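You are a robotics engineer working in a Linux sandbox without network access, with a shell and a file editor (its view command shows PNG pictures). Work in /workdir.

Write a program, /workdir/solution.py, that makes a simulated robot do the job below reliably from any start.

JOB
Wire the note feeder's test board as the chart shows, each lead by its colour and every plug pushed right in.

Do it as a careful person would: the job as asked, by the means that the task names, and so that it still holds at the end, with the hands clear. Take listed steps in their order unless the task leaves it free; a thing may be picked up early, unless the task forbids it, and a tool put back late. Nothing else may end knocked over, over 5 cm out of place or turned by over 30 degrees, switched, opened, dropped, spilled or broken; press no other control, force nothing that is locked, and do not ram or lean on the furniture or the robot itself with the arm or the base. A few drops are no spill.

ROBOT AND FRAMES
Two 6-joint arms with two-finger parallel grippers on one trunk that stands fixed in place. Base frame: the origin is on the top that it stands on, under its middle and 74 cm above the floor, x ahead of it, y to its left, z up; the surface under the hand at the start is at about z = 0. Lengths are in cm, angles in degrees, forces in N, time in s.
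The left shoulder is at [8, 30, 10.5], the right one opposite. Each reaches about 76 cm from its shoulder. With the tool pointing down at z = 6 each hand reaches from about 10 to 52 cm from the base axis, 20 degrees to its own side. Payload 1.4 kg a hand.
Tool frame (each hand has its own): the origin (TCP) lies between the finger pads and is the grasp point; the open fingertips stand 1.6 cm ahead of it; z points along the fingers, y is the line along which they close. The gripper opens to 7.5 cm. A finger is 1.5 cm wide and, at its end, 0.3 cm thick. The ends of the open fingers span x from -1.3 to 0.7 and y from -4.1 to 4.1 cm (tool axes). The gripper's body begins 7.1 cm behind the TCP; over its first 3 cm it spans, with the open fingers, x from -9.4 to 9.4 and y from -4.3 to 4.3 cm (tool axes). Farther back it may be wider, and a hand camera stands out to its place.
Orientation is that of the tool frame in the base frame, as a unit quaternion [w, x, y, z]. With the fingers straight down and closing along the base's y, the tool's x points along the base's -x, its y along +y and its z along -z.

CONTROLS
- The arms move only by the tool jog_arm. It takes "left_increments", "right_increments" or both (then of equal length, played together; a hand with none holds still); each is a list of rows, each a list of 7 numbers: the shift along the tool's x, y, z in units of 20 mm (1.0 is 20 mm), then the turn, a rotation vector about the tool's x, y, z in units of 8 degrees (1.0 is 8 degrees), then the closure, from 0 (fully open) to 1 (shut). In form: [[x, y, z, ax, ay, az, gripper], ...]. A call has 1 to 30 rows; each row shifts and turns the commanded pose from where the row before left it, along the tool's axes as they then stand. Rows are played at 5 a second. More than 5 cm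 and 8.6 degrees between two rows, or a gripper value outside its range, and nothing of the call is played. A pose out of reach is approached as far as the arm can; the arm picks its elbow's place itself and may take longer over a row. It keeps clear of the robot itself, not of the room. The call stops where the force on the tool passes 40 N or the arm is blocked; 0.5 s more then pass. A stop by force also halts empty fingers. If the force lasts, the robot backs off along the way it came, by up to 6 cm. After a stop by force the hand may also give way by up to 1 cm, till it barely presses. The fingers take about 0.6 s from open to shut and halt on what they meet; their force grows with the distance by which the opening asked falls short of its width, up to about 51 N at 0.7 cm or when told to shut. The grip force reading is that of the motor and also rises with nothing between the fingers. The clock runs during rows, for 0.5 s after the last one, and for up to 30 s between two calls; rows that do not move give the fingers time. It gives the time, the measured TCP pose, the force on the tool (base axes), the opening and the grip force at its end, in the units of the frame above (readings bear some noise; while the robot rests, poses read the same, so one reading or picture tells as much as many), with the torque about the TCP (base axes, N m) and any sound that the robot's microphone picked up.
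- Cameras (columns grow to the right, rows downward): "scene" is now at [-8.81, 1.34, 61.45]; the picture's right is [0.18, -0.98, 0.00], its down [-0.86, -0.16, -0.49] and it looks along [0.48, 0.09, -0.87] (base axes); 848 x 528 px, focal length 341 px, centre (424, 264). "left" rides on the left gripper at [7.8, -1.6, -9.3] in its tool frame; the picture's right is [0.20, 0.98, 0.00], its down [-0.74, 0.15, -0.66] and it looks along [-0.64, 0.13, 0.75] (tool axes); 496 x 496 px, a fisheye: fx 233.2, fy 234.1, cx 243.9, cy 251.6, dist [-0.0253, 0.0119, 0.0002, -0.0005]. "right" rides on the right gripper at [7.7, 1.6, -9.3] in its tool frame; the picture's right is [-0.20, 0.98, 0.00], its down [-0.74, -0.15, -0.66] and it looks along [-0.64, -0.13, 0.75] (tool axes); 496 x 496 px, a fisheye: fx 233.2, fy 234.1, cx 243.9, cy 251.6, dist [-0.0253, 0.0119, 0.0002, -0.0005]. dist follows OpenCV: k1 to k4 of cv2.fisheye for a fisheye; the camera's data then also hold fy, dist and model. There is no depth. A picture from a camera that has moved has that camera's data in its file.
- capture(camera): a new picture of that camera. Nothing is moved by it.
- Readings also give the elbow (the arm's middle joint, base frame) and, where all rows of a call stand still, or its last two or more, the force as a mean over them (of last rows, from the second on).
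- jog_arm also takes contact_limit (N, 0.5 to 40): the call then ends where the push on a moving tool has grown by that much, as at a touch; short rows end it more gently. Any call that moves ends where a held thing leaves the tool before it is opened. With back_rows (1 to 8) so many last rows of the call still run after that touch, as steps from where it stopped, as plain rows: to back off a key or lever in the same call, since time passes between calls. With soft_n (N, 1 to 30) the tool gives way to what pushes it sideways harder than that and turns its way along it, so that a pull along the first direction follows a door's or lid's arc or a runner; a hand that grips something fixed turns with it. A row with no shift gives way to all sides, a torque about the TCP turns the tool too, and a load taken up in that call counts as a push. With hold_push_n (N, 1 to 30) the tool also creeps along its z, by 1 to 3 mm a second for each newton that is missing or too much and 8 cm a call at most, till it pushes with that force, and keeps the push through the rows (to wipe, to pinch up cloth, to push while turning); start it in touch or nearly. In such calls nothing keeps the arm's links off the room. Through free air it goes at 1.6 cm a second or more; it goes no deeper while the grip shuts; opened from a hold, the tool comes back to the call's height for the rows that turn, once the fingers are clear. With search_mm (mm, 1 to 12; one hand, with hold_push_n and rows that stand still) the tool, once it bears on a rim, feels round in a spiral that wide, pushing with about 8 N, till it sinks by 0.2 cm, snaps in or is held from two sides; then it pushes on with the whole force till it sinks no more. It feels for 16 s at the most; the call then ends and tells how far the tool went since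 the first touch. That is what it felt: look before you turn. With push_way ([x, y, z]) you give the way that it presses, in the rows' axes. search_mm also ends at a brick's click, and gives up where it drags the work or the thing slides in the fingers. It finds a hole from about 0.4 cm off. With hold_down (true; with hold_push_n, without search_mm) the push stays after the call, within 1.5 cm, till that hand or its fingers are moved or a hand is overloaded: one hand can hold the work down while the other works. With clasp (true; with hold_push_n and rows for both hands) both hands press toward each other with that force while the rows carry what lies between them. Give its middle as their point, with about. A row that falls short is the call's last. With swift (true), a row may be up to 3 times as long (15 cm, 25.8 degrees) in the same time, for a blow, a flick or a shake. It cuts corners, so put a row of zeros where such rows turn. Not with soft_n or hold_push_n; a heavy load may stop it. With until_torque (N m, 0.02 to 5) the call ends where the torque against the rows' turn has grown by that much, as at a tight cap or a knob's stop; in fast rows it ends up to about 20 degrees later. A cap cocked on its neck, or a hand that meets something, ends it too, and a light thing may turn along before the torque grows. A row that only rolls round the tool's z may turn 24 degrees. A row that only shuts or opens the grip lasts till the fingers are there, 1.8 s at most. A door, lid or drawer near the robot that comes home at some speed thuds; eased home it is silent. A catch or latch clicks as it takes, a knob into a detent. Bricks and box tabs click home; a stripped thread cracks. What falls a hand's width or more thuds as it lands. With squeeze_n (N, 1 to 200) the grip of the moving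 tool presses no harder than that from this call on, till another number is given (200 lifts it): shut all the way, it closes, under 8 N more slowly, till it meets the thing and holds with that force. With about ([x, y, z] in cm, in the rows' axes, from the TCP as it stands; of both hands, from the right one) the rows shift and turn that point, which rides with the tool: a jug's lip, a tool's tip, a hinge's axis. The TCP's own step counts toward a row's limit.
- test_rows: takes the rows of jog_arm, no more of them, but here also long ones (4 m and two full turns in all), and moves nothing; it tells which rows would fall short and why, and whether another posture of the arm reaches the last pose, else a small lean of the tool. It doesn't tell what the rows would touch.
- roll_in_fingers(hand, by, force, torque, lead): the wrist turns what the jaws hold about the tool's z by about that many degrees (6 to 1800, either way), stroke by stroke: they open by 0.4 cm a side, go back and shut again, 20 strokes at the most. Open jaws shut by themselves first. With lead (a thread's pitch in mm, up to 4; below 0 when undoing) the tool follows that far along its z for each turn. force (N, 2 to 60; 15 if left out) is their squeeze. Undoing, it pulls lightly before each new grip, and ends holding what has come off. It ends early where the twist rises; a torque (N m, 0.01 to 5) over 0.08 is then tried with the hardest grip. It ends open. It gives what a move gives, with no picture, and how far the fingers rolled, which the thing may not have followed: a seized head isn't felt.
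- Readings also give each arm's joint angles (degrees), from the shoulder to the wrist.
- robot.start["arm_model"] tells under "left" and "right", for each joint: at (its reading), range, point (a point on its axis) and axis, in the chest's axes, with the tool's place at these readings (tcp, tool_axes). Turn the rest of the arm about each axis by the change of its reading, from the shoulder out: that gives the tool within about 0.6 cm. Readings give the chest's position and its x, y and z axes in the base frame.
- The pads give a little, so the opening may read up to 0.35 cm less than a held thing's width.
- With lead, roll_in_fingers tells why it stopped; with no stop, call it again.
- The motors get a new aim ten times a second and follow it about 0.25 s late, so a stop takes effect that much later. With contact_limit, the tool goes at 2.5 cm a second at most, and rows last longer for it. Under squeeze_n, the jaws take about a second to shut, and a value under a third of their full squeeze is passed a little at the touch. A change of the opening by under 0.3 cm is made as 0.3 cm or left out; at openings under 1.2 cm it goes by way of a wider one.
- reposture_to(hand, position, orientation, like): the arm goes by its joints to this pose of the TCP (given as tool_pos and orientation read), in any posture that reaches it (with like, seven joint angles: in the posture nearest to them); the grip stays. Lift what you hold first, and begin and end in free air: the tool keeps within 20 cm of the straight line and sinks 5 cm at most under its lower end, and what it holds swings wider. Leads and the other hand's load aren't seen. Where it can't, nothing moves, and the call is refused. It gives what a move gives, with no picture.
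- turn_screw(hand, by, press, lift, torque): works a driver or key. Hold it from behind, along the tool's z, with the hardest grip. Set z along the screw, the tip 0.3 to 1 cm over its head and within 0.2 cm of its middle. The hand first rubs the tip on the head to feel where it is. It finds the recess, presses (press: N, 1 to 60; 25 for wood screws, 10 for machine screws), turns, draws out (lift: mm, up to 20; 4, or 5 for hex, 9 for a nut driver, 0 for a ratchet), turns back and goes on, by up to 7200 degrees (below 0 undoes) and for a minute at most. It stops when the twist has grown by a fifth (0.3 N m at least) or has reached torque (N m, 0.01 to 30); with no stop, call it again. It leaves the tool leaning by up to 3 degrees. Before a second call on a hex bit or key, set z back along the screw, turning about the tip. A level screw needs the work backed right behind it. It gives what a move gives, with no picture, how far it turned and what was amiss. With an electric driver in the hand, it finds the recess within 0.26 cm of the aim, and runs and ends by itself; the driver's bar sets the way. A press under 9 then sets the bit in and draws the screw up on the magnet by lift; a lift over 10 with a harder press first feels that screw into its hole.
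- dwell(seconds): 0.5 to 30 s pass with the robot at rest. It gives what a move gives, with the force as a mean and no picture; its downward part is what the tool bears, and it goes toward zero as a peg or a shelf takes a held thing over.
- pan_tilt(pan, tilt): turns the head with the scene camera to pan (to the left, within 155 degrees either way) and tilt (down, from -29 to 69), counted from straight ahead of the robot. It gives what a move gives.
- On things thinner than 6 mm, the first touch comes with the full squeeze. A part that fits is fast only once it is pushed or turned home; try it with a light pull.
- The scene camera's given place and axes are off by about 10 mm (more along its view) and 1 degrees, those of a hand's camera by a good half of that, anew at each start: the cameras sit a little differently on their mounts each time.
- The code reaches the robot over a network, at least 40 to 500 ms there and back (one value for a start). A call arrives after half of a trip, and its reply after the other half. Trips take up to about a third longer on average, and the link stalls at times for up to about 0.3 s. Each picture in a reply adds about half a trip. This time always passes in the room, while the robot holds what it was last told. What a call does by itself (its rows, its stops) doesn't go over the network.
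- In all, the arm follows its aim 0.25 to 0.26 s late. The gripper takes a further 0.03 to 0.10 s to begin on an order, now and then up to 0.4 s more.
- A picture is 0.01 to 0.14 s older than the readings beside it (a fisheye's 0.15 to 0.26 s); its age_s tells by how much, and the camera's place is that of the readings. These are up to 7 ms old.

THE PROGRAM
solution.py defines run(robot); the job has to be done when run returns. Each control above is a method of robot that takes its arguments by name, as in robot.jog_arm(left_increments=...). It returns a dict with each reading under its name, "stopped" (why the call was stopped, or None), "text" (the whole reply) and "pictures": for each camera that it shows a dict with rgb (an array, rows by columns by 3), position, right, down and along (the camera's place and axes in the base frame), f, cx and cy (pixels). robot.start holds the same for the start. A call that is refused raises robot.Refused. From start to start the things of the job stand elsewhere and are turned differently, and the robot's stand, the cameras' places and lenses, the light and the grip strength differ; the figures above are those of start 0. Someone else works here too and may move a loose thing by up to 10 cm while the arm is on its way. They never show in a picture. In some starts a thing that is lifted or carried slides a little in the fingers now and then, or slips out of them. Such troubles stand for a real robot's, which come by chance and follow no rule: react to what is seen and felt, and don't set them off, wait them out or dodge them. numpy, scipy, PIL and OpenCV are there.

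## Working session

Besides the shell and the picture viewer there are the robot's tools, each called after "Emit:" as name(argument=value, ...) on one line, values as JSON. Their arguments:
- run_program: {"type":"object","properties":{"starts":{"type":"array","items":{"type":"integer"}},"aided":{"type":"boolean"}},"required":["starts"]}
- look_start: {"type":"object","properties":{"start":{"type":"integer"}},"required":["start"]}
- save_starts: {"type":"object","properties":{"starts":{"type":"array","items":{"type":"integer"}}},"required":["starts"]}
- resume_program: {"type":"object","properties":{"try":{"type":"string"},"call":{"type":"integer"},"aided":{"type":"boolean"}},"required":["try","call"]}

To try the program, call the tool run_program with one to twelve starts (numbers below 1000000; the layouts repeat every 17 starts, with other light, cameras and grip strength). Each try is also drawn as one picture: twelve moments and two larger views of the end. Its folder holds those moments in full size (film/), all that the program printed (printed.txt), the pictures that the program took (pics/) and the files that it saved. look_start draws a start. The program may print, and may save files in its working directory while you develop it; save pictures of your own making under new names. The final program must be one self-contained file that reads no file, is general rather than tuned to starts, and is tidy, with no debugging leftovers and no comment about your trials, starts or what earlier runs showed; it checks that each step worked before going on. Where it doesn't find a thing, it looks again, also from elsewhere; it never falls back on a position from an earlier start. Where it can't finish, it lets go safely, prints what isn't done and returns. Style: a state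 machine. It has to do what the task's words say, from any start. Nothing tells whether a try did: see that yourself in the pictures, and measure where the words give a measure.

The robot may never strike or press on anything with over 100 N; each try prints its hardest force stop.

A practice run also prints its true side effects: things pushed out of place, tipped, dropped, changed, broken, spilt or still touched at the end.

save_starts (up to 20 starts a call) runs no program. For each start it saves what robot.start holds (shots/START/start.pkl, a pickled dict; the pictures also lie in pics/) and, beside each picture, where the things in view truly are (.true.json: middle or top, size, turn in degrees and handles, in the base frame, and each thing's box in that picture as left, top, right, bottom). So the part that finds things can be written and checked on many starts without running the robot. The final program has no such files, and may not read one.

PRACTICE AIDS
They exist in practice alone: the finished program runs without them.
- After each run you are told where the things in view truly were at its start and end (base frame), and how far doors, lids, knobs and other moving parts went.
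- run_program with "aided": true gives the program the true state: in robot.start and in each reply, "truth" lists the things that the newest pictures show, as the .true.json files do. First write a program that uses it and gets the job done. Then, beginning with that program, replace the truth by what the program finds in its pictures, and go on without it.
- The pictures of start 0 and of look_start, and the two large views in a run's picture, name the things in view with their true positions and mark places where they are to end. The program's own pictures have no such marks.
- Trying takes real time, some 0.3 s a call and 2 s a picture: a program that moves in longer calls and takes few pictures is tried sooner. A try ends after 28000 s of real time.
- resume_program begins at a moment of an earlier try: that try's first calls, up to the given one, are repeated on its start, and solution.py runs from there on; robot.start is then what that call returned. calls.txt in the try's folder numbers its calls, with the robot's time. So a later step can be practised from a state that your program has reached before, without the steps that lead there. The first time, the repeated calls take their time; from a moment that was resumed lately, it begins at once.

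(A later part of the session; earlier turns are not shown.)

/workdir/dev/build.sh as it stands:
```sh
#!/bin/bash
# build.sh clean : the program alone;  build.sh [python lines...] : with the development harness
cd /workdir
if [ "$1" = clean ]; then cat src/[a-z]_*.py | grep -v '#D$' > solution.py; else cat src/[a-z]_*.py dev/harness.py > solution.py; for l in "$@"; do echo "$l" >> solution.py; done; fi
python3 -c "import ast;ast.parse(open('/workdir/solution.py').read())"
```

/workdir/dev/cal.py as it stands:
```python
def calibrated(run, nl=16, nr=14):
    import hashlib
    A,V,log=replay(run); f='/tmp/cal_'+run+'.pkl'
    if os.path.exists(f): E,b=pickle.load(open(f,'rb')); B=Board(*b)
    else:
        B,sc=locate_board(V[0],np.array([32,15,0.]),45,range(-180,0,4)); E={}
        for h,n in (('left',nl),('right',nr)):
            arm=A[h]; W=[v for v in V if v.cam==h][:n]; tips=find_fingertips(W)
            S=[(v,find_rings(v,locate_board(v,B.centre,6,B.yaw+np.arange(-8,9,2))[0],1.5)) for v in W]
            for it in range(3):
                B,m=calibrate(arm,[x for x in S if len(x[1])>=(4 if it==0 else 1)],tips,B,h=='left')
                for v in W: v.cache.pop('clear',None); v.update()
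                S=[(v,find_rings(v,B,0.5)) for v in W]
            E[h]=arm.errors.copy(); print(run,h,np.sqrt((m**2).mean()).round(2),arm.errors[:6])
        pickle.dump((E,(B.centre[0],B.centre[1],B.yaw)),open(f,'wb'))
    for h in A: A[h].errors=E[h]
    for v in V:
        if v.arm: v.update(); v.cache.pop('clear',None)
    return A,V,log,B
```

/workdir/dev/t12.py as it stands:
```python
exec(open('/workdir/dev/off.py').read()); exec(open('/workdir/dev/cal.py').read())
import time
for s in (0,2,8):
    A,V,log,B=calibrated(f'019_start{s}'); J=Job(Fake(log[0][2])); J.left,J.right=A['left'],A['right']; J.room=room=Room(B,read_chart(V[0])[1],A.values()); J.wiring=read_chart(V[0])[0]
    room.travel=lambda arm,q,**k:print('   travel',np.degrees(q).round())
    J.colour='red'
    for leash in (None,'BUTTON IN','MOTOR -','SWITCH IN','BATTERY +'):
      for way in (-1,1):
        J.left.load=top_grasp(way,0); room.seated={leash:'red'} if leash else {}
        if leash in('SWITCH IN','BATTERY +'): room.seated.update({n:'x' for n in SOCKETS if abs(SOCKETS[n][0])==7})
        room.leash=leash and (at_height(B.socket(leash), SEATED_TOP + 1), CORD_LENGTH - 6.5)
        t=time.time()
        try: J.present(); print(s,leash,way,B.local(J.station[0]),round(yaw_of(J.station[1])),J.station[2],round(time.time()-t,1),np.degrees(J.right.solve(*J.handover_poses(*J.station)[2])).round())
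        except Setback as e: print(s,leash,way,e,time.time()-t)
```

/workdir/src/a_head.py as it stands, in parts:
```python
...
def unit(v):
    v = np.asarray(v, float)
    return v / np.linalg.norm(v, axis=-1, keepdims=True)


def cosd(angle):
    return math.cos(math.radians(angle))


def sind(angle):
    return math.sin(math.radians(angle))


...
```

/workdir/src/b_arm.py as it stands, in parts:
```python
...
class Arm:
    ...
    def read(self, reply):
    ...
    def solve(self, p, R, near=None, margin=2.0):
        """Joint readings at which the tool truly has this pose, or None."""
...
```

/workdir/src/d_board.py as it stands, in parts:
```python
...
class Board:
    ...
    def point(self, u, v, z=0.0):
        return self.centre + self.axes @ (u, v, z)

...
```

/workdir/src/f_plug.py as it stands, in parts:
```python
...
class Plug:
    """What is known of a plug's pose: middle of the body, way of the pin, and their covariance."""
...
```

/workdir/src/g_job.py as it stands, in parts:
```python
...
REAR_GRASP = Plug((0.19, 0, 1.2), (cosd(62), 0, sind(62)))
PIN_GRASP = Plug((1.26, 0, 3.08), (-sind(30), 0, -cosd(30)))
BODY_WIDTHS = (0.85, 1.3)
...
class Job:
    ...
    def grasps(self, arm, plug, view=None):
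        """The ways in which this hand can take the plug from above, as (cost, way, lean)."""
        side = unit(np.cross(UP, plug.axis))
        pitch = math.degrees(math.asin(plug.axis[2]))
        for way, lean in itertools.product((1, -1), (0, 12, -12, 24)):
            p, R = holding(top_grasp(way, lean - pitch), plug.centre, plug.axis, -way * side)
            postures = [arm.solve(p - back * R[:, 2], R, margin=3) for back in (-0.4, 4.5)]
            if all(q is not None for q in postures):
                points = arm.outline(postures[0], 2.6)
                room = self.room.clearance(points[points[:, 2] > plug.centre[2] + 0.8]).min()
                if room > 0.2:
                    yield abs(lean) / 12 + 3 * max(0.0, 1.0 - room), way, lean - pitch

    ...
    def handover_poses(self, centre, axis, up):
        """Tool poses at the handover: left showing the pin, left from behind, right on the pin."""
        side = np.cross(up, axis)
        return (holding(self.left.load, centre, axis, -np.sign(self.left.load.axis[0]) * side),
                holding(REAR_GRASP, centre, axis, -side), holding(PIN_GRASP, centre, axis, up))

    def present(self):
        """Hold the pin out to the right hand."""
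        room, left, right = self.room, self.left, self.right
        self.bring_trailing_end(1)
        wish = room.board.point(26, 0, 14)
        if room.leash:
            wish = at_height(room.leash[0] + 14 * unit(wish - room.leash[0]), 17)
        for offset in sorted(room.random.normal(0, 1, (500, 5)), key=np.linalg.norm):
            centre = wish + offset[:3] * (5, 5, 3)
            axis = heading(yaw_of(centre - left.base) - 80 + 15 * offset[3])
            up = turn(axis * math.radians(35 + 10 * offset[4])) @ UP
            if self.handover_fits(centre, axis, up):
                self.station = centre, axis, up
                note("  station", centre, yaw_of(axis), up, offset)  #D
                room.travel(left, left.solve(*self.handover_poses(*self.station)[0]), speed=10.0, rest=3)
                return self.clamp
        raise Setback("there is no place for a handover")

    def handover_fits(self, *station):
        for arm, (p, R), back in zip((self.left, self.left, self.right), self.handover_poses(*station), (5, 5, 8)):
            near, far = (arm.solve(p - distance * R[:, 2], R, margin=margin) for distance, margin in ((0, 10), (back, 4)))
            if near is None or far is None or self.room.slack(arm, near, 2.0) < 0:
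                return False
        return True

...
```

```bash
cd /workdir; python3 - <<'EOF'
p='src/g_job.py'; s=open(p).read()
s=s.replace("PIN_GRASP = Plug((1.26, 0, 3.08), (-sind(30), 0, -cosd(30)))","PIN_GRASP = Plug((0.42, 0, 3.28), (-sind(10), 0, -cosd(10)))")
s=s.replace("wish = room.board.point(26, 0, 14)","wish = room.board.point(26, 3, 20)")
s=s.replace("unit(wish - room.leash[0]), 17)","unit(wish - room.leash[0]), 19)")
s=s.replace("centre = wish + offset[:3] * (5, 5, 3)","centre = wish + offset[:3] * (5, 5, 2)")
s=s.replace("- 80 + 15 * offset[3])","- 57 + 10 * offset[3])")
s=s.replace("math.radians(35 + 10 * offset[4])","math.radians(45 + 8 * offset[4])")
open(p,'w').write(s)
EOF
cd dev; python3 t12.py | grep -v travel
```

```text
0 None -1 [23.85  4.65 20.74] -101 [-0.73  0.14  0.67] 0.1 [ 41. -12. 154. -64.  61.  45.]
0 None 1 [19.07  7.51 20.48] -107 [-0.67  0.2   0.71] 0.6 [ 47.  -2. 145. -65.  74.  46.]
0 BUTTON IN -1 [17.8   4.4  19.32] -99 [-0.69  0.11  0.72] 0.0 [ 49.   1. 146. -69.  68.  47.]
0 BUTTON IN 1 [21.44  4.55 19.77] -113 [-0.59  0.24  0.77] 0.3 [ 54. -11. 155. -64.  87.  49.]
0 MOTOR - -1 [21.36  2.81 19.56] -99 [-0.67  0.11  0.73] 0.0 [ 47.  -8. 153. -68.  66.  48.]
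0 MOTOR - 1 [19.77  4.85 18.73] -108 [-0.67  0.22  0.71] 0.1 [ 52.  -4. 152. -70.  81.  44.]
0 SWITCH IN -1 [ 2.06  6.23 20.2 ] -58 [-0.67 -0.42  0.61] 0.5 [ 50.  50.  72. -57.  28.  54.]
0 SWITCH IN 1 there is no place for a handover 1.1901776790618896
0 BATTERY + -1 [ 1.64  6.62 19.46] -62 [-0.66 -0.35  0.66] 0.0 [ 50.  48.  76. -55.  33.  53.]
0 BATTERY + 1 [ 8.02  9.06 20.73] -87 [-0.85 -0.05  0.52] 1.0 [ 49.  24. 112. -62.  54.  36.]
2 None -1 [23.99  2.19 19.25] -99 [-0.67  0.1   0.74] 0.0 [ 39.   3. 146. -67.  57.  53.]
2 None 1 [24.84  0.11 19.77] -114 [-0.69  0.3   0.66] 0.1 [ 52.  -9. 155. -63.  84.  43.]
2 BUTTON IN -1 [17.45  4.29 19.32] -89 [-0.7  -0.01  0.72] 0.0 [ 41.  20. 125. -64.  49.  54.]
2 BUTTON IN 1 [19.86  0.85 18.86] -105 [-0.6   0.16  0.79] 0.1 [ 50.   6. 144. -66.  74.  55.]
2 MOTOR - -1 [21.36  3.01 19.56] -90 [-0.68  0.    0.73] 0.0 [ 38.  12. 135. -66.  47.  55.]
2 MOTOR - 1 [19.09  4.56 20.08] -100 [-0.67  0.12  0.73] 0.1 [ 43.  11. 134. -63.  62.  52.]
2 SWITCH IN -1 [ 4.89  4.15 19.54] -59 [-0.67 -0.41  0.61] 0.4 [ 45.  61.  57. -50.  23.  61.]
2 SWITCH IN 1 there is no place for a handover 1.1754703521728516
2 BATTERY + -1 [ 3.46  3.55 20.22] -59 [-0.6  -0.35  0.72] 0.0 [ 47.  61.  53. -42.  26.  64.]
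2 BATTERY + 1 [ 2.15  5.93 20.83] -69 [-0.8  -0.31  0.52] 0.8 [ 47.  57.  58. -42.  33.  47.]
8 None -1 [23.97  2.24 19.25] -99 [-0.67  0.1   0.74] 0.0 [ 32.   3. 146. -69.  49.  51.]
8 None 1 [25.41  4.07 20.01] -113 [-0.64  0.27  0.72] 0.1 [ 34.  -6. 152. -64.  65.  47.]
8 BUTTON IN -1 [19.65  1.72 18.65] -96 [-0.75  0.08  0.65] 0.0 [ 37.  10. 140. -70.  51.  45.]
8 BUTTON IN 1 [22.83  4.45 18.79] -109 [-0.69  0.23  0.69] 0.3 [ 36.   3. 147. -69.  62.  45.]
8 MOTOR - -1 [21.36  2.96 19.56] -91 [-0.68  0.01  0.73] 0.0 [ 31.  11. 136. -68.  41.  53.]
8 MOTOR - 1 [20.78  0.73 19.41] -108 [-0.64  0.21  0.74] 0.1 [ 44.  -1. 148. -65.  70.  48.]
8 SWITCH IN -1 [ 2.66 -1.72 19.49] -60 [-0.6  -0.35  0.72] 0.0 [ 48.  50.  73. -51.  26.  58.]
8 SWITCH IN 1 [ 1.09  3.48 20.96] -72 [-0.67 -0.22  0.71] 0.4 [ 46.  49.  71. -43.  36.  53.]
8 BATTERY + -1 [ 3.48  3.52 20.22] -64 [-0.62 -0.31  0.72] 0.0 [ 43.  53.  67. -48.  26.  59.]
8 BATTERY + 1 [ 9.44  4.87 19.74] -87 [-0.63 -0.04  0.77] 0.5 [ 41.  30. 107. -57.  47.  54.]
```

```bash
cd /workdir; python3 - <<'EOF'
p='src/g_job.py'; s=open(p).read()
s=s.replace("""        for arm, (p, R), back in zip((self.left, self.left, self.right), self.handover_poses(*station), (5, 5, 8)):
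            near, far = (arm.solve(p - distance * R[:, 2], R, margin=margin) for distance, margin in ((0, 10), (back, 4)))
""","""        for arm, (p, R), back, spare in zip((self.left, self.left, self.right), self.handover_poses(*station), (5, 5, 8), (4, 10, 10)):
            near, far = (arm.solve(p - distance * R[:, 2], R, margin=margin) for distance, margin in ((0, spare), (back, 3)))
""")
s=s.replace("yield abs(lean) / 12 + 3","yield abs(lean) / 12 + 0.3 * way + 3")
open(p,'w').write(s)
EOF
cd dev; python3 t12.py | grep -v travel | grep -c 'no place'; cd ..; bash dev/build.sh LIMIT=2
```

```text
2
```

Emit:
run_program(starts=[0,2,5,8], aided=true)

```text
start 0: the program ran to its end; ended at 276 s after 176 calls; force stops 0; side effects: fd red lead a is still touched; picture: runs/020_start0/film.png
truly, at the start (base frame, cm): red lead middle [20.0, -0.1, 0.3]; red plug middle [28.6, 4.3, 0.6], turned 99.0 degrees; red plug middle [29.8, 0.5, 0.6], turned 79.0 degrees; yellow lead middle [24.0, -5.8, 0.3]; yellow plug middle [33.4, -3.3, 0.6], turned 76.0 degrees; yellow plug middle [33.5, -7.3, 0.6], turned -80.0 degrees; blue lead middle [38.6, 50.1, 0.3]; blue plug middle [38.3, 59.9, 0.6], turned 156.0 degrees; blue plug middle [42.3, 59.1, 0.6], turned -2.0 degrees; black lead middle [18.3, -19.7, 0.3]; black plug middle [25.5, -13.2, 0.6], turned 109.0 degrees; black plug middle [27.6, -16.6, 0.6], turned -48.0 degrees; wiring chart middle [54.0, 24.4, 13.3], turned -91.0 degrees; test board middle [24.2, 28.9, 3.0], turned -91.0 degrees
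truly, at the end (base frame, cm): red lead middle [27.7, 41.7, 6.9]; red plug middle [21.3, 39.8, 7.7], turned 76.0 degrees; red plug middle [27.8, 52.0, 1.1], turned -156.0 degrees; yellow lead middle [24.0, -5.8, 0.3]; yellow plug middle [33.4, -3.3, 0.6], turned 71.0 degrees; yellow plug middle [33.5, -7.3, 0.6], turned -80.0 degrees; blue lead middle [38.6, 50.1, 0.3]; blue plug middle [38.3, 59.9, 0.6], turned 156.0 degrees; blue plug middle [42.3, 59.1, 0.6], turned -2.0 degrees; black lead middle [18.3, -19.7, 0.3]; black plug middle [25.5, -13.2, 0.6], turned 109.0 degrees; black plug middle [27.6, -16.6, 0.6], turned -48.0 degrees; test board middle [24.2, 28.9, 3.0], turned -91.0 degrees; wiring chart middle [54.0, 24.4, 13.3], turned -91.0 degrees
insert: the pin does not enter socket SWITCH IN

start 2: the program ran to its end; ended at 276 s after 140 calls; force stops 0; side effects: none; picture: runs/020_start2/film.png
truly, at the start (base frame, cm): red lead middle [29.1, 7.1, 0.3]; red plug middle [38.8, 8.1, 0.6], turned 73.0 degrees; red plug middle [38.3, 4.1, 0.6], turned -85.0 degrees; yellow lead middle [27.2, -2.1, 0.3]; yellow plug middle [36.6, 0.6, 0.6], turned 83.0 degrees; yellow plug middle [36.9, -3.4, 0.6], turned -74.0 degrees; blue lead middle [41.1, 59.9, 0.3]; blue plug middle [43.9, 69.3, 0.6], turned 140.0 degrees; blue plug middle [47.4, 67.3, 0.6], turned -17.0 degrees; black lead middle [28.2, -12.6, 0.3]; black plug middle [37.1, -8.5, 0.6], turned 92.0 degrees; black plug middle [38.0, -12.4, 0.6], turned -65.0 degrees; test board middle [30.6, 32.2, 3.0], turned -97.0 degrees; wiring chart middle [59.9, 34.1, 13.3], turned -84.0 degrees
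truly, at the end (base frame, cm): red lead middle [29.1, 7.2, 0.3]; red plug middle [38.8, 8.1, 0.6], turned 73.0 degrees; red plug middle [38.4, 4.2, 0.6], turned -98.0 degrees; yellow lead middle [30.7, 16.1, 11.0]; yellow plug middle [26.8, 25.6, 6.4], turned -73.0 degrees; yellow plug middle [32.8, 5.2, 1.4], turned -167.0 degrees; blue lead middle [41.1, 59.9, 0.3]; blue plug middle [43.9, 69.3, 0.6], turned 140.0 degrees; blue plug middle [47.4, 67.3, 0.6], turned -17.0 degrees; black lead middle [28.2, -12.6, 0.3]; black plug middle [37.1, -8.5, 0.6], turned 92.0 degrees; black plug middle [38.0, -12.4, 0.6], turned -65.0 degrees; test board middle [30.6, 32.2, 3.0], turned -97.0 degrees; wiring chart middle [59.9, 34.1, 13.3], turned -84.0 degrees
pick: the left arm cannot reach [32.6  5.2  4.5]

start 5: the program ran to its end; ended at 248 s after 139 calls; force stops 0; side effects: none; picture: runs/020_start5/film.png
truly, at the start (base frame, cm): red lead middle [23.9, 8.1, 0.3]; red plug middle [33.6, 7.9, 0.6], turned 66.0 degrees; red plug middle [32.7, 4.0, 0.6], turned -92.0 degrees; yellow lead middle [22.9, -1.4, 0.3]; yellow plug middle [32.5, 0.5, 0.6], turned 80.0 degrees; yellow plug middle [32.5, -3.5, 0.6], turned -88.0 degrees; blue lead middle [38.8, 49.7, 0.3]; blue plug middle [34.4, 58.5, 0.6], turned 175.0 degrees; blue plug middle [38.3, 59.3, 0.6], turned 19.0 degrees; black lead middle [22.3, -6.4, 0.3]; black plug middle [31.3, -10.0, 0.6], turned 52.0 degrees; black plug middle [29.1, -13.4, 0.6], turned -109.0 degrees; wiring chart middle [53.9, 30.0, 13.3], turned -95.0 degrees; test board middle [24.9, 32.5, 3.1], turned -94.0 degrees
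truly, at the end (base frame, cm): red lead middle [26.6, 47.8, 6.2]; red plug middle [22.6, 43.6, 5.9], turned 89.0 degrees; red plug middle [22.6, 56.9, 1.0], turned -163.0 degrees; yellow lead middle [22.9, -1.4, 0.3]; yellow plug middle [32.5, 0.5, 0.6], turned 80.0 degrees; yellow plug middle [32.5, -3.5, 0.6], turned -88.0 degrees; blue lead middle [38.9, 49.7, 0.3]; black lead middle [22.3, -6.4, 0.3]; black plug middle [31.3, -10.0, 0.6], turned 52.0 degrees; black plug middle [29.1, -13.4, 0.6], turned -109.0 degrees; test board middle [24.8, 32.4, 3.1], turned -94.0 degrees; wiring chart middle [53.9, 30.0, 13.3], turned -95.0 degrees
pick: neither hand can get at the black plug

start 8: the program ran to its end; ended at 375 s after 182 calls; force stops 0; side effects: fd yellow lead a is still touched; picture: runs/020_start8/film.png
truly, at the start (base frame, cm): red lead middle [27.9, 5.3, 0.3]; red plug middle [37.5, 7.3, 0.6], turned 79.0 degrees; red plug middle [37.5, 3.3, 0.6], turned -81.0 degrees; yellow lead middle [28.0, -1.2, 0.3]; yellow plug middle [37.7, 2.0, 0.6], turned 86.0 degrees; yellow plug middle [37.5, -3.5, 0.6], turned -146.0 degrees; blue lead middle [47.9, 60.0, 0.3]; blue plug middle [43.2, 68.5, 0.6], turned -174.0 degrees; blue plug middle [47.1, 69.7, 0.6], turned 29.0 degrees; black lead middle [38.8, -3.4, 0.3]; black plug middle [48.5, -5.5, 0.6], turned 61.0 degrees; black plug middle [46.8, -9.1, 0.6], turned -61.0 degrees; test board middle [33.0, 29.2, 3.0], turned -96.0 degrees; wiring chart middle [59.5, 28.0, 13.3], turned -92.0 degrees
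truly, at the end (base frame, cm): red lead middle [27.9, 5.4, 0.3]; red plug middle [37.5, 7.3, 0.6], turned 79.0 degrees; red plug middle [37.5, 3.4, 0.6], turned -76.0 degrees; yellow lead middle [35.6, 20.1, 13.3]; yellow plug middle [31.7, 12.2, 19.4], turned 175.0 degrees; yellow plug middle [29.3, 22.5, 5.8], turned -73.0 degrees; black lead middle [38.8, -3.4, 0.3]; black plug middle [48.5, -5.4, 0.6], turned 53.0 degrees; black plug middle [46.7, -9.0, 0.6], turned -104.0 degrees; test board middle [33.0, 29.2, 3.0], turned -96.0 degrees; wiring chart middle [59.5, 28.0, 13.3], turned -92.0 degrees
clamp: the yellow plug is not seen in the left hand
```

```bash
cd /workdir; cat runs/020_start0/notes.txt | cut -c1-220
```

```text
STATE survey None None call 0 t 0.0
STATE calibrate None None call 4 t 6.1
  calibrated left 14 89 0.6 [ 0.37  0.48  0.86 -0.25 -0.39 -0.37 -0.   -0.08 -0.16 -1.49  0.85 -0.38  0.   -0.   -0.02 -0.03 -0.55  0.    0.09  0.34 -0.16  0.34 -0.01]
  calibrated right 12 83 0.88 [ 0.37  0.14 -0.46 -0.23  0.07 -0.35 -0.42  0.24  0.02  1.95 -2.94  3.4   1.75 -0.54 -0.17 -0.17 -0.64 -0.02  0.1   0.56  0.07 -0.15 -0.06]
STATE plan None None call 57 t 94.6
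    observe 60 yellow 0.73 [-0.03 -0.04 -0.02] [ 0.    9.71 -1.64]
    observe 60 yellow 0.74 [-0.04  0.02 -0.02] [ 0.   16.58 -0.74]
    observe 60 yellow 0.05 [ 0.42  0.42 -0.01] [  0.22  -3.18 -13.62]
    observe 60 yellow 0.05 [-0.05 -0.02 -0.  ] [ 4.28 -2.09  0.51]
    observe 60 red 0.88 [ 0.03 -0.05  0.09] [-0.85  2.96  2.28]
    observe 60 red 0.89 [ 0.01 -0.03  0.09] [-1.14  3.99  1.8 ]
    observe 60 red 0.88 [0.3  0.13 0.11] [-1.18  4.11  2.5 ]
    observe 60 red 0.89 [0.29 0.12 0.09] [-1.35  4.7   1.73]
    observe 60 red 0.61 [0.29 0.51 0.15] [-35.21  11.44  17.26]
    observe 60 red 0.04 [ 0.03  0.22 -0.04] [-0.32  1.5   1.24]
    observe 60 red 0.05 [ 0.23 -0.01 -0.07] [  2.87 -20.44   3.75]
    observe 60 red 0.05 [-0.07 -0.15 -0.04] [-3.4   9.33  0.82]
    observe 60 red 0.03 [-0.03  0.26 -0.01] [-0.76  3.6  -8.43]
    observe 60 red 0.01 [-0.14  0.48 -0.01] [ -1.52   4.17 -11.36]
    observe 60 red 0.03 [ 0.11  0.16 -0.05] [0.34 4.84 4.23]
    observe 60 red 0.02 [ 0.29 -0.38 -0.07] [ 0.13 -0.59 11.51]
    observe 60 red 0.14 [-0.02 -0.05 -0.02] [ 4.08 -1.32  0.14]
    observe 60 red 0.13 [ 0.14 -0.01 -0.06] [1.59 4.36 2.5 ]
    observe 60 black 0.52 [ 0.02 -0.04  0.03] [-0.15  0.24 -5.88]
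    observe 60 black 0.51 [-0.02 -0.03  0.05] [ 0.76 -1.22 -0.85]
    observe 60 black 0.78 [-0.03 -0.29 -0.2 ] [-33.85  -1.18   2.64]
    observe 60 black 0.21 [-0.    0.03 -0.06] [0.34 4.79 6.5 ]
    observe 60 black 0.12 [ 0.03  0.14 -0.03] [ 2.7   1.32 -0.46]
    observe 60 black 0.19 [-0.04 -0.16 -0.07] [-7.38  0.26  3.3 ]
    observe 60 black 0.18 [-0.18  0.18  0.05] [ 0.06  0.9  -7.34]
    observe 60 black 0.1 [-0.04 -0.24 -0.05] [ 0.    1.45 -4.3 ]
    observe 60 black 0.12 [-0.3  -0.11 -0.01] [-0.    2.5   0.22]
    observe 60 black 0.15 [-0.31  0.13 -0.05] [  7.9  -14.86   1.95]
    observe 60 black 0.15 [ 0.04 -0.25 -0.04] [ 0.    4.73 -7.64]
    observe 60 black 0.22 [-0.19  0.03 -0.01] [-8.    0.84  2.24]
  look_over left [26.88 -0.94  0.  ] {'yellow': [(array([33.7, -3.1,  0.6]), 0.74), (array([33.7, -7.1,  0.6]), 0.73)], 'red': [(array([30.1,  0.6,  0.6]), 0.89), (array([29. ,  4.5,  0.6]), 0.88)], 'black': [(array([27.
    observe 63 yellow 0.39 [ 0.11 -0.3  -0.13] [-35.25  -1.23 -10.1 ]
    observe 63 yellow 0.08 [-0.17 -0.18 -0.07] [-15.4   -2.71   2.07]
    observe 63 yellow 0.28 [-0.06  0.14  0.05] [-9.63  2.4  -3.52]
    observe 63 yellow 0.21 [ 0.04  0.07 -0.01] [ 0.73  2.01 -0.49]
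    observe 63 yellow 0.51 [ 0.   -0.59 -0.24] [-34.58   3.63 -13.78]
    observe 63 yellow 0.07 [-0.07  0.1  -0.  ] [-10.74  -1.13  -4.27]
    observe 63 yellow 0.15 [-0.03  0.18  0.03] [-2.99 -2.7  -3.98]
    observe 63 yellow 0.16 [-0.05  0.12  0.02] [ 6.26 -1.56  1.68]
    observe 63 blue 0.87 [-0.06 -0.1   0.04] [-1.01  0.18 -2.21]
    observe 63 blue 0.82 [-0.05 -0.09  0.  ] [-0.59  0.1  -1.78]
    observe 63 blue 0.82 [0.05 0.15 0.03] [-2.28  0.4  -2.08]
    observe 63 blue 0.87 [0.01 0.28 0.06] [-1.91  0.34 -2.57]
    observe 63 blue 0.07 [-0.3   0.01 -0.07] [-1.7   0.18 -9.4 ]
    observe 63 blue 0.05 [ 0.16  0.09 -0.01] [ 3.43 -0.6   2.61]
    observe 63 blue 0.03 [ 0.42  0.64 -0.09] [ 4.45 -0.47  6.34]
    observe 63 blue 0.07 [ 0.08 -0.02 -0.04] [ 1.33 -0.14  0.14]
    observe 63 blue 0.05 [-0.26  0.13 -0.02] [ -1.18   0.29 -10.07]
    observe 63 blue 0.03 [-0.11  0.08 -0.04] [-1.19  0.69  2.9 ]
    observe 63 blue 0.04 [-0.17 -0.11 -0.02] [-0.72  0.29  1.59]
    observe 63 blue 0.11 [ 0.17 -0.19  0.01] [ 2.15 10.14  1.75]
    observe 63 blue 0.14 [ 0.17  0.09 -0.01] [-0.99  1.37  4.87]
    observe 63 black 0.29 [-0.11 -0.31  0.07] [-1.04  0.94  3.66]
    observe 63 black 0.04 [-0.11 -0.23  0.03] [-4.58 -0.48  1.48]
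    observe 63 black 0.0 [ 0.07 -0.41  0.12] [-0.1  -0.13  4.31]
    observe 63 black 0.1 [-0.01  0.01 -0.03] [ 2.14 -0.07  4.98]
    observe 63 black 0.04 [ 0.28  0.27 -0.05] [  5.47   4.27 -14.16]
    observe 63 black 0.07 [ 0.   -0.13  0.  ] [ 0.    1.2  -1.51]
    observe 63 black 0.04 [-0.29  0.1  -0.03] [-1.46  0.05  2.43]
    observe 63 black 0.06 [ 0.08  0.07 -0.01] [ 2.58  0.09 -1.32]
    observe 63 black 0.1 [ 0.02 -0.45 -0.05] [-17.93   7.24   1.57]
  look_over left [33.36 58.92  0.  ] {'yellow': [(array([48.2, 85.4,  0.4]), 0.51), (array([36.5, 82.5,  0.6]), 0.39)], 'blue': [(array([42.3, 59.3,  0.6]), 0.87), (array([38.5, 60.1,  0.6]), 0.82)], 'black': [(array([20
  plan ['red', 'black', 'black', 'blue', 'yellow', 'yellow', 'red', 'blue']
STATE find None None call 63 t 119.7
    observe 65 red 0.89 [-0.12  0.01  0.06] [-1.7   5.94  0.81]
    observe 65 red 0.89 [-0.1  -0.03  0.08] [-1.48  5.16  1.39]
    observe 65 red 0.89 [0.33 0.13 0.07] [-1.88  6.55  0.71]
    observe 65 red 0.89 [0.24 0.05 0.08] [-1.67  5.83  1.4 ]
    observe 65 red 0.2 [-0.08  0.18  0.02] [ 3.28 -9.01  3.26]
    observe 65 red 0.05 [ 0.17 -0.07 -0.05] [-0.76  2.09 -2.73]
    observe 65 red 0.04 [-0.06  0.17 -0.01] [-0.61  1.68 -4.6 ]
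    observe 65 red 0.05 [ 0.34 -0.13 -0.05] [ 2.75 -9.6  -1.29]
    observe 65 red 0.03 [-0.42  0.29  0.  ] [ 0.19 -1.38  8.99]
    observe 65 red 0.1 [-0.25 -0.16  0.  ] [  8.62 -23.69   3.43]
    observe 65 red 0.03 [ 0.49 -0.33 -0.11] [  8.11 -15.25  10.16]
    observe 65 red 0.03 [-0.06  0.4  -0.03] [-0.19  2.69 -6.21]
    observe 65 red 0.04 [ 0.25  0.19 -0.06] [0.23 3.27 1.36]
    observe 65 yellow 0.7 [0.11 0.03 0.  ] [ 0.    4.62 -0.55]
    observe 65 yellow 0.68 [ 0.07 -0.02  0.02] [ 0.   10.03 -3.35]
    observe 65 yellow 0.16 [-0.15  0.24  0.1 ] [-16.58  -9.57   1.7 ]
    observe 65 yellow 0.07 [-0.44  0.07  0.04] [  8.01 -11.02  -4.74]
    observe 65 black 0.27 [-0.17  0.16  0.06] [5.96 9.54 1.05]
    observe 65 black 0.16 [-0.03  0.1  -0.04] [-13.14   1.38   5.56]
    observe 65 black 0.09 [-0.05  0.07  0.01] [ 14.24 -11.12  -5.9 ]
    observe 65 black 0.19 [-0.21  0.19  0.07] [ 5.26  0.18 -6.56]
    observe 65 black 0.32 [0.11 0.48 0.03] [-25.65   0.9   10.36]
  look_over left [29.54  2.55  0.  ] {'red': [(array([29. ,  4.5,  0.6]), 0.89), (array([30.2,  0.7,  0.6]), 0.89)], 'yellow': [(array([33.8, -3. ,  0.6]), 0.7), (array([33.9, -6.9,  0.6]), 0.68)], 'black': [(array([20.9
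STATE pick red None call 65 t 127.3
  pick left [28.98  4.52  0.6 ] [ 0.96  0.3  -0.  ] -1 0.18
    observe 67 red 0.84 [-0.28 -0.15  0.31] [ 1.02 -3.29 -0.65]
    belief [28.93  4.46  0.59] [0.96 0.29 0.04] truth [-0.01  0.23  0.  ]
    observe 69 red 0.81 [-0.13 -0.11  0.06] [ 0.67 -2.16 -0.42]
    belief [28.88  4.38  0.59] [0.96 0.28 0.05] truth [0.07 0.18 0.  ]
      settle [ 0.23  0.17  0.36 -0.44  0.17 -0.02] [-0.06  0.09 -0.11  0.12  0.16 -0.2 ] [-0.06 -0.07  0.01]
    down [-0.11  0.02  0.07] [ 0.3 -1.4  4.8]
    observe 76 red 0.68 [ 0.06  0.05 -0.07] [ 0.26 -0.71 -1.02]
    load [-1.    0.01  1.  ] 179.17 -0.01 width 1.1
STATE present red None call 76 t 140.6
  station [26.13  4.04 20.69] -107.25 [-0.67  0.21  0.72] [-0.17  0.2   0.35  0.2  -0.11]
STATE clamp red None call 77 t 145.6
    observe 79 red 0.7 [ 0.04 -0.09 -0.03] [-1.31  0.4  -1.68]
    load [-0.99  0.01  0.97] 179.67 -0.0 width 1.1
    left belief [25.9   4.05 20.73] [-0.3  -0.95  0.01] truth [-0.2   0.41  0.03]
      settle [ 0.17 -0.77  0.01  0.15  0.46 -0.14] [-0.24 -0.44  0.09 -0.02 -0.47 -0.01] [ 0.09  0.1  -0.15]
    observe 83 red 0.39 [ 0.21 -0.16 -0.07] [ 0.89 -0.28 -0.15]
    right belief [26.05  3.86 20.63] [-0.29 -0.96  0.  ]
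      settle [ 0.19 -0.39 -0.3   0.33  0.28 -0.03] [ 0.17  0.09  0.2  -0.07  0.36 -0.04] [ 0.   -0.    0.17]
    observe 86 red 0.47 [0.02 0.04 0.06] [-0.21  0.07  0.15]
    right belief [26.03  3.86 20.66] [-0.29 -0.96  0.  ]
      settle [-0.12 -0.83 -0.27  0.76 -0.12 -0.24] [ 0.1  -0.79  0.08  0.57  0.32 -0.08] [ 0.07  0.11 -0.17]
      settle [ 0.1  -0.79  0.08  0.57  0.32 -0.08] [ 0.1   0.9   0.21 -0.78 -0.08 -0.08] [-0.01 -0.12  0.38]
      settle [ 0.1   0.9   0.21 -0.78 -0.08 -0.08] [-0.09 -0.37  0.09  0.62 -0.15 -0.04] [0.05 0.08 0.1 ]
    clamped 0.19 [0.5 0.2 1.3] [ 0.6 -2.5  1.2]
STATE regrasp red None call 93 t 163.1
    observe 97 red 0.82 [-0.03 -0.06 -0.29] [-6.56  2.03 -5.3 ]
    belief [25.73  4.07 20.54] [-0.3  -0.95  0.01] truth [-0.21  0.24 -0.06] pads 0.01
    observe 99 red 0.93 [0.   0.03 0.08] [ 2.24 -0.67  2.56]
    belief [25.77  4.06 20.56] [-0.29 -0.96  0.  ] truth [-0.2   0.29 -0.04] pads -0.0
    observe 101 red 0.91 [-0.08 -0.04  0.01] [ 3.41 -1.01  2.25]
    belief [25.73  4.05 20.55] [-0.28 -0.96 -0.01] truth [-0.19  0.24  0.05] pads -0.01
    observe 110 red 0.88 [-0.05 -0.04 -0.02] [-2.49  0.73  0.93]
    load [0.23 0.02 1.19] 63.47 -0.02 width 1.1
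STATE approach red None call 110 t 186.6
  swing [30.17  0.73  0.6 ] [27.24 54.07  0.  ]
  approach -18.59 [-22.86 -28.95 126.3   66.25 109.5   43.96]
STATE insert red SWITCH IN call 115 t 208.3
    observe 117 red 0.83 [ 0.02  0.21 -0.04] [-1.16 -1.36  0.01]
    load [0.25 0.02 1.12] 65.9 -0.02 width 1.13
    hole [-0.05  0.06 -0.  ]
    over [-0.25  0.12  0.64] truth (array([-0.35,  0.  ,  3.8 ]), 4)
    peck 0 depth -0.21 [-0.42  0.03  0.2 ] [-0.3 -0.4 11.5] truth (array([-1.35, -0.12,  0.  ]), 6)
    observe 120 red 0.73 [ 0.02  0.16 -0.06] [-2.05  0.03  0.01]
    seen offset [-1.17 -0.16  0.  ] False [0.08 0.06 1.42]
      settle [ 0.52  0.25  0.03 -0.16  0.24  0.28] [-0.19  0.05  0.03 -0.11 -0.37 -0.01] [-0.05  0.03  0.04]
      settle [-0.19  0.05  0.03 -0.11 -0.37 -0.01] [ 0.57  0.05  0.03 -0.11  0.24 -0.01] [-0.1   0.08  0.01]
      settle [ 0.57  0.05  0.03 -0.11  0.24 -0.01] [ 0.57  0.08  0.   -0.05  0.23 -0.  ] [-0.08  0.09  0.01]
    over [-0.08  0.08  0.31] truth (array([-1.35, -0.12,  0.  ]), 6)
    peck 1 depth 0.07 [-0.34 -0.05 -0.09] [-0.5 -0.3 14.8] truth (array([-0.15, -0.2 ,  0.  ]), 7)
    observe 128 red 0.82 [0.03 0.15 0.01] [-6.36  1.72  0.02]
    seen offset [-0.03 -0.35  0.  ] True [0.12 0.05 1.3 ]
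      settle [ 0.48  0.04 -0.27  0.    0.4   0.29] [-0.04  0.03 -0.15  0.09 -0.2   0.23] [-0.06  0.04 -0.06]
      settle [-0.04  0.03 -0.15  0.09 -0.2   0.23] [-0.11 -0.44  0.43  0.09  0.3  -0.02] [ 0.25 -0.03  0.08]
      settle [-0.11 -0.44  0.43  0.09  0.3  -0.02] [ 0.21  0.22  0.27  0.09  0.18 -0.19] [0.15 0.07 0.2 ]
    over [0.19 0.07 0.5 ] truth (array([-0.15, -0.2 ,  0.  ]), 7)
    peck 2 depth -0.01 [-0.24 -0.16  0.01] [ 0.3 -0.3 13.7] truth (array([ 0.05, -0.09,  0.  ]), 6)
    observe 136 red 0.71 [ 0.1   0.4  -0.29] [-3.93  2.08 -0.01]
    seen offset [ 0.26 -0.32  0.  ] True [0.2  0.04 1.28]
      settle [ 0.23  0.61 -0.1  -0.49  0.05  0.07] [-0.08 -0.35 -0.09 -0.04  0.05  0.04] [-0.04 -0.06 -0.15]
      settle [-0.08 -0.35 -0.09 -0.04  0.05  0.04] [ 0.27  0.41  0.08 -0.03  0.03 -0.11] [-0.01  0.08  0.15]
      settle [ 0.27  0.41  0.08 -0.03  0.03 -0.11] [ 0.2   0.21  0.08 -0.02  0.03 -0.11] [0.01 0.06 0.1 ]
    over [0.02 0.06 0.4 ] truth (array([ 0.05, -0.09,  0.  ]), 6)
    peck 3 depth 0.01 [-0.17 -0.06 -0.03] [-0.2 -1.3 14.5] truth (array([-0.05,  0.01,  0.  ]), 5)
    observe 144 red 0.79 [ 0.05  0.23 -0.02] [-4.45  0.3  -0.  ]
    seen offset [ 0.06 -0.1   0.  ] True [0.16 0.05 1.26]
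      settle [ 0.09  0.27  0.05 -0.63  0.04  0.37] [ 0.09  0.17  0.05 -0.17  0.04  0.63] [-0.09  0.01  0.06]
      settle [ 0.09  0.17  0.05 -0.17  0.04  0.63] [ 0.05  0.01  0.05 -0.01  0.04  0.02] [0.01 0.01 0.03]
    over [0.02 0.01 0.33] truth (array([-0.05,  0.01,  0.  ]), 5)
    peck 4 depth 0.02 [-0.13 -0.09 -0.04] [-1.1 -0.3 13.4] truth (array([-0.05,  0.01,  0.  ]), 6)
    observe 151 red 0.77 [ 0.05  0.21 -0.06] [-4.3   0.72 -0.01]
    seen offset [ 0.04 -0.13  0.  ] True [0.17 0.04 1.22]
      settle [ 0.35  0.11  0.03 -0.51  0.19  0.15] [ 0.11 -0.27  0.05 -0.2   0.14  0.15] [-0.07 -0.03 -0.07]
      settle [ 0.11 -0.27  0.05 -0.2   0.14  0.15] [-0.54  0.52  0.08 -0.05 -0.31  0.15] [ 0.06 -0.06  0.2 ]
      settle [-0.54  0.52  0.08 -0.05 -0.31  0.15] [0.45 0.01 0.11 0.19 0.31 0.15] [0.07 0.1  0.06]
    over [0.09 0.09 0.36] truth (array([-0.05,  0.01,  0.  ]), 6)
    peck 5 depth -0.04 [-0.07 -0.01  0.04] [ 0.4 -0.6 14.7] truth (array([-0.05,  0.01,  0.  ]), 5)
    observe 159 red 0.78 [ 0.06  0.25 -0.1 ] [-4.3   0.93 -0.03]
    seen offset [ 0.05 -0.09  0.  ] True [0.14 0.05 1.27]
      settle [ 0.5  -0.38  0.03 -0.02  0.27  0.25] [-0.03  0.05  0.03 -0.   -0.33  0.11] [-0.03  0.09  0.04]
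      settle [-0.03  0.05  0.03 -0.   -0.33  0.11] [-0.03  0.08  0.03  0.04  0.41  0.25] [ 0.07 -0.1   0.02]
      settle [-0.03  0.08  0.03  0.04  0.41  0.25] [-0.27  0.08  0.03  0.06  0.11  0.15] [ 0.08 -0.08  0.04]
    over [ 0.09 -0.08  0.34] truth (array([-0.05,  0.01,  0.  ]), 5)
    peck 6 depth -0.01 [-0.1  -0.18 -0.01] [ 0.8 -1.5 15.1] truth (array([0.15, 0.11, 0.  ]), 5)
    observe 167 red 0.82 [ 0.07  0.29 -0.11] [-5.18  1.11 -0.02]
    seen offset [ 0.24 -0.03  0.  ] True [0.14 0.04 1.27]
      settle [ 0.45 -0.17  0.27 -0.15 -0.12  0.4 ] [ 0.63  0.41 -0.17 -0.1   0.27  0.89] [-0.23  0.08  0.01]
      settle [ 0.63  0.41 -0.17 -0.1   0.27  0.89] [ 0.63  0.32  0.06 -0.09  0.27  0.77] [-0.13  0.12  0.1 ]
      settle [ 0.63  0.32  0.06 -0.09  0.27  0.77] [-0.28 -0.16  0.12 -0.04 -0.22 -0.38] [ 0.07 -0.02  0.02]
    over [ 0.07 -0.01  0.32] truth (array([0.15, 0.11, 0.  ]), 5)
    peck 7 depth -0.02 [-0.08 -0.14  0.01] [ 0.9 -2.5 13.8] truth (array([-0.05,  0.01,  0.  ]), 5)
    observe 175 red 0.81 [ 0.07  0.29 -0.11] [-5.11  1.26 -0.01]
    seen offset [ 0.09 -0.11  0.  ] True [0.12 0.05 1.28]
SETBACK the pin does not enter socket SWITCH IN
STATE recover red SWITCH IN call 176 t 276.4
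```

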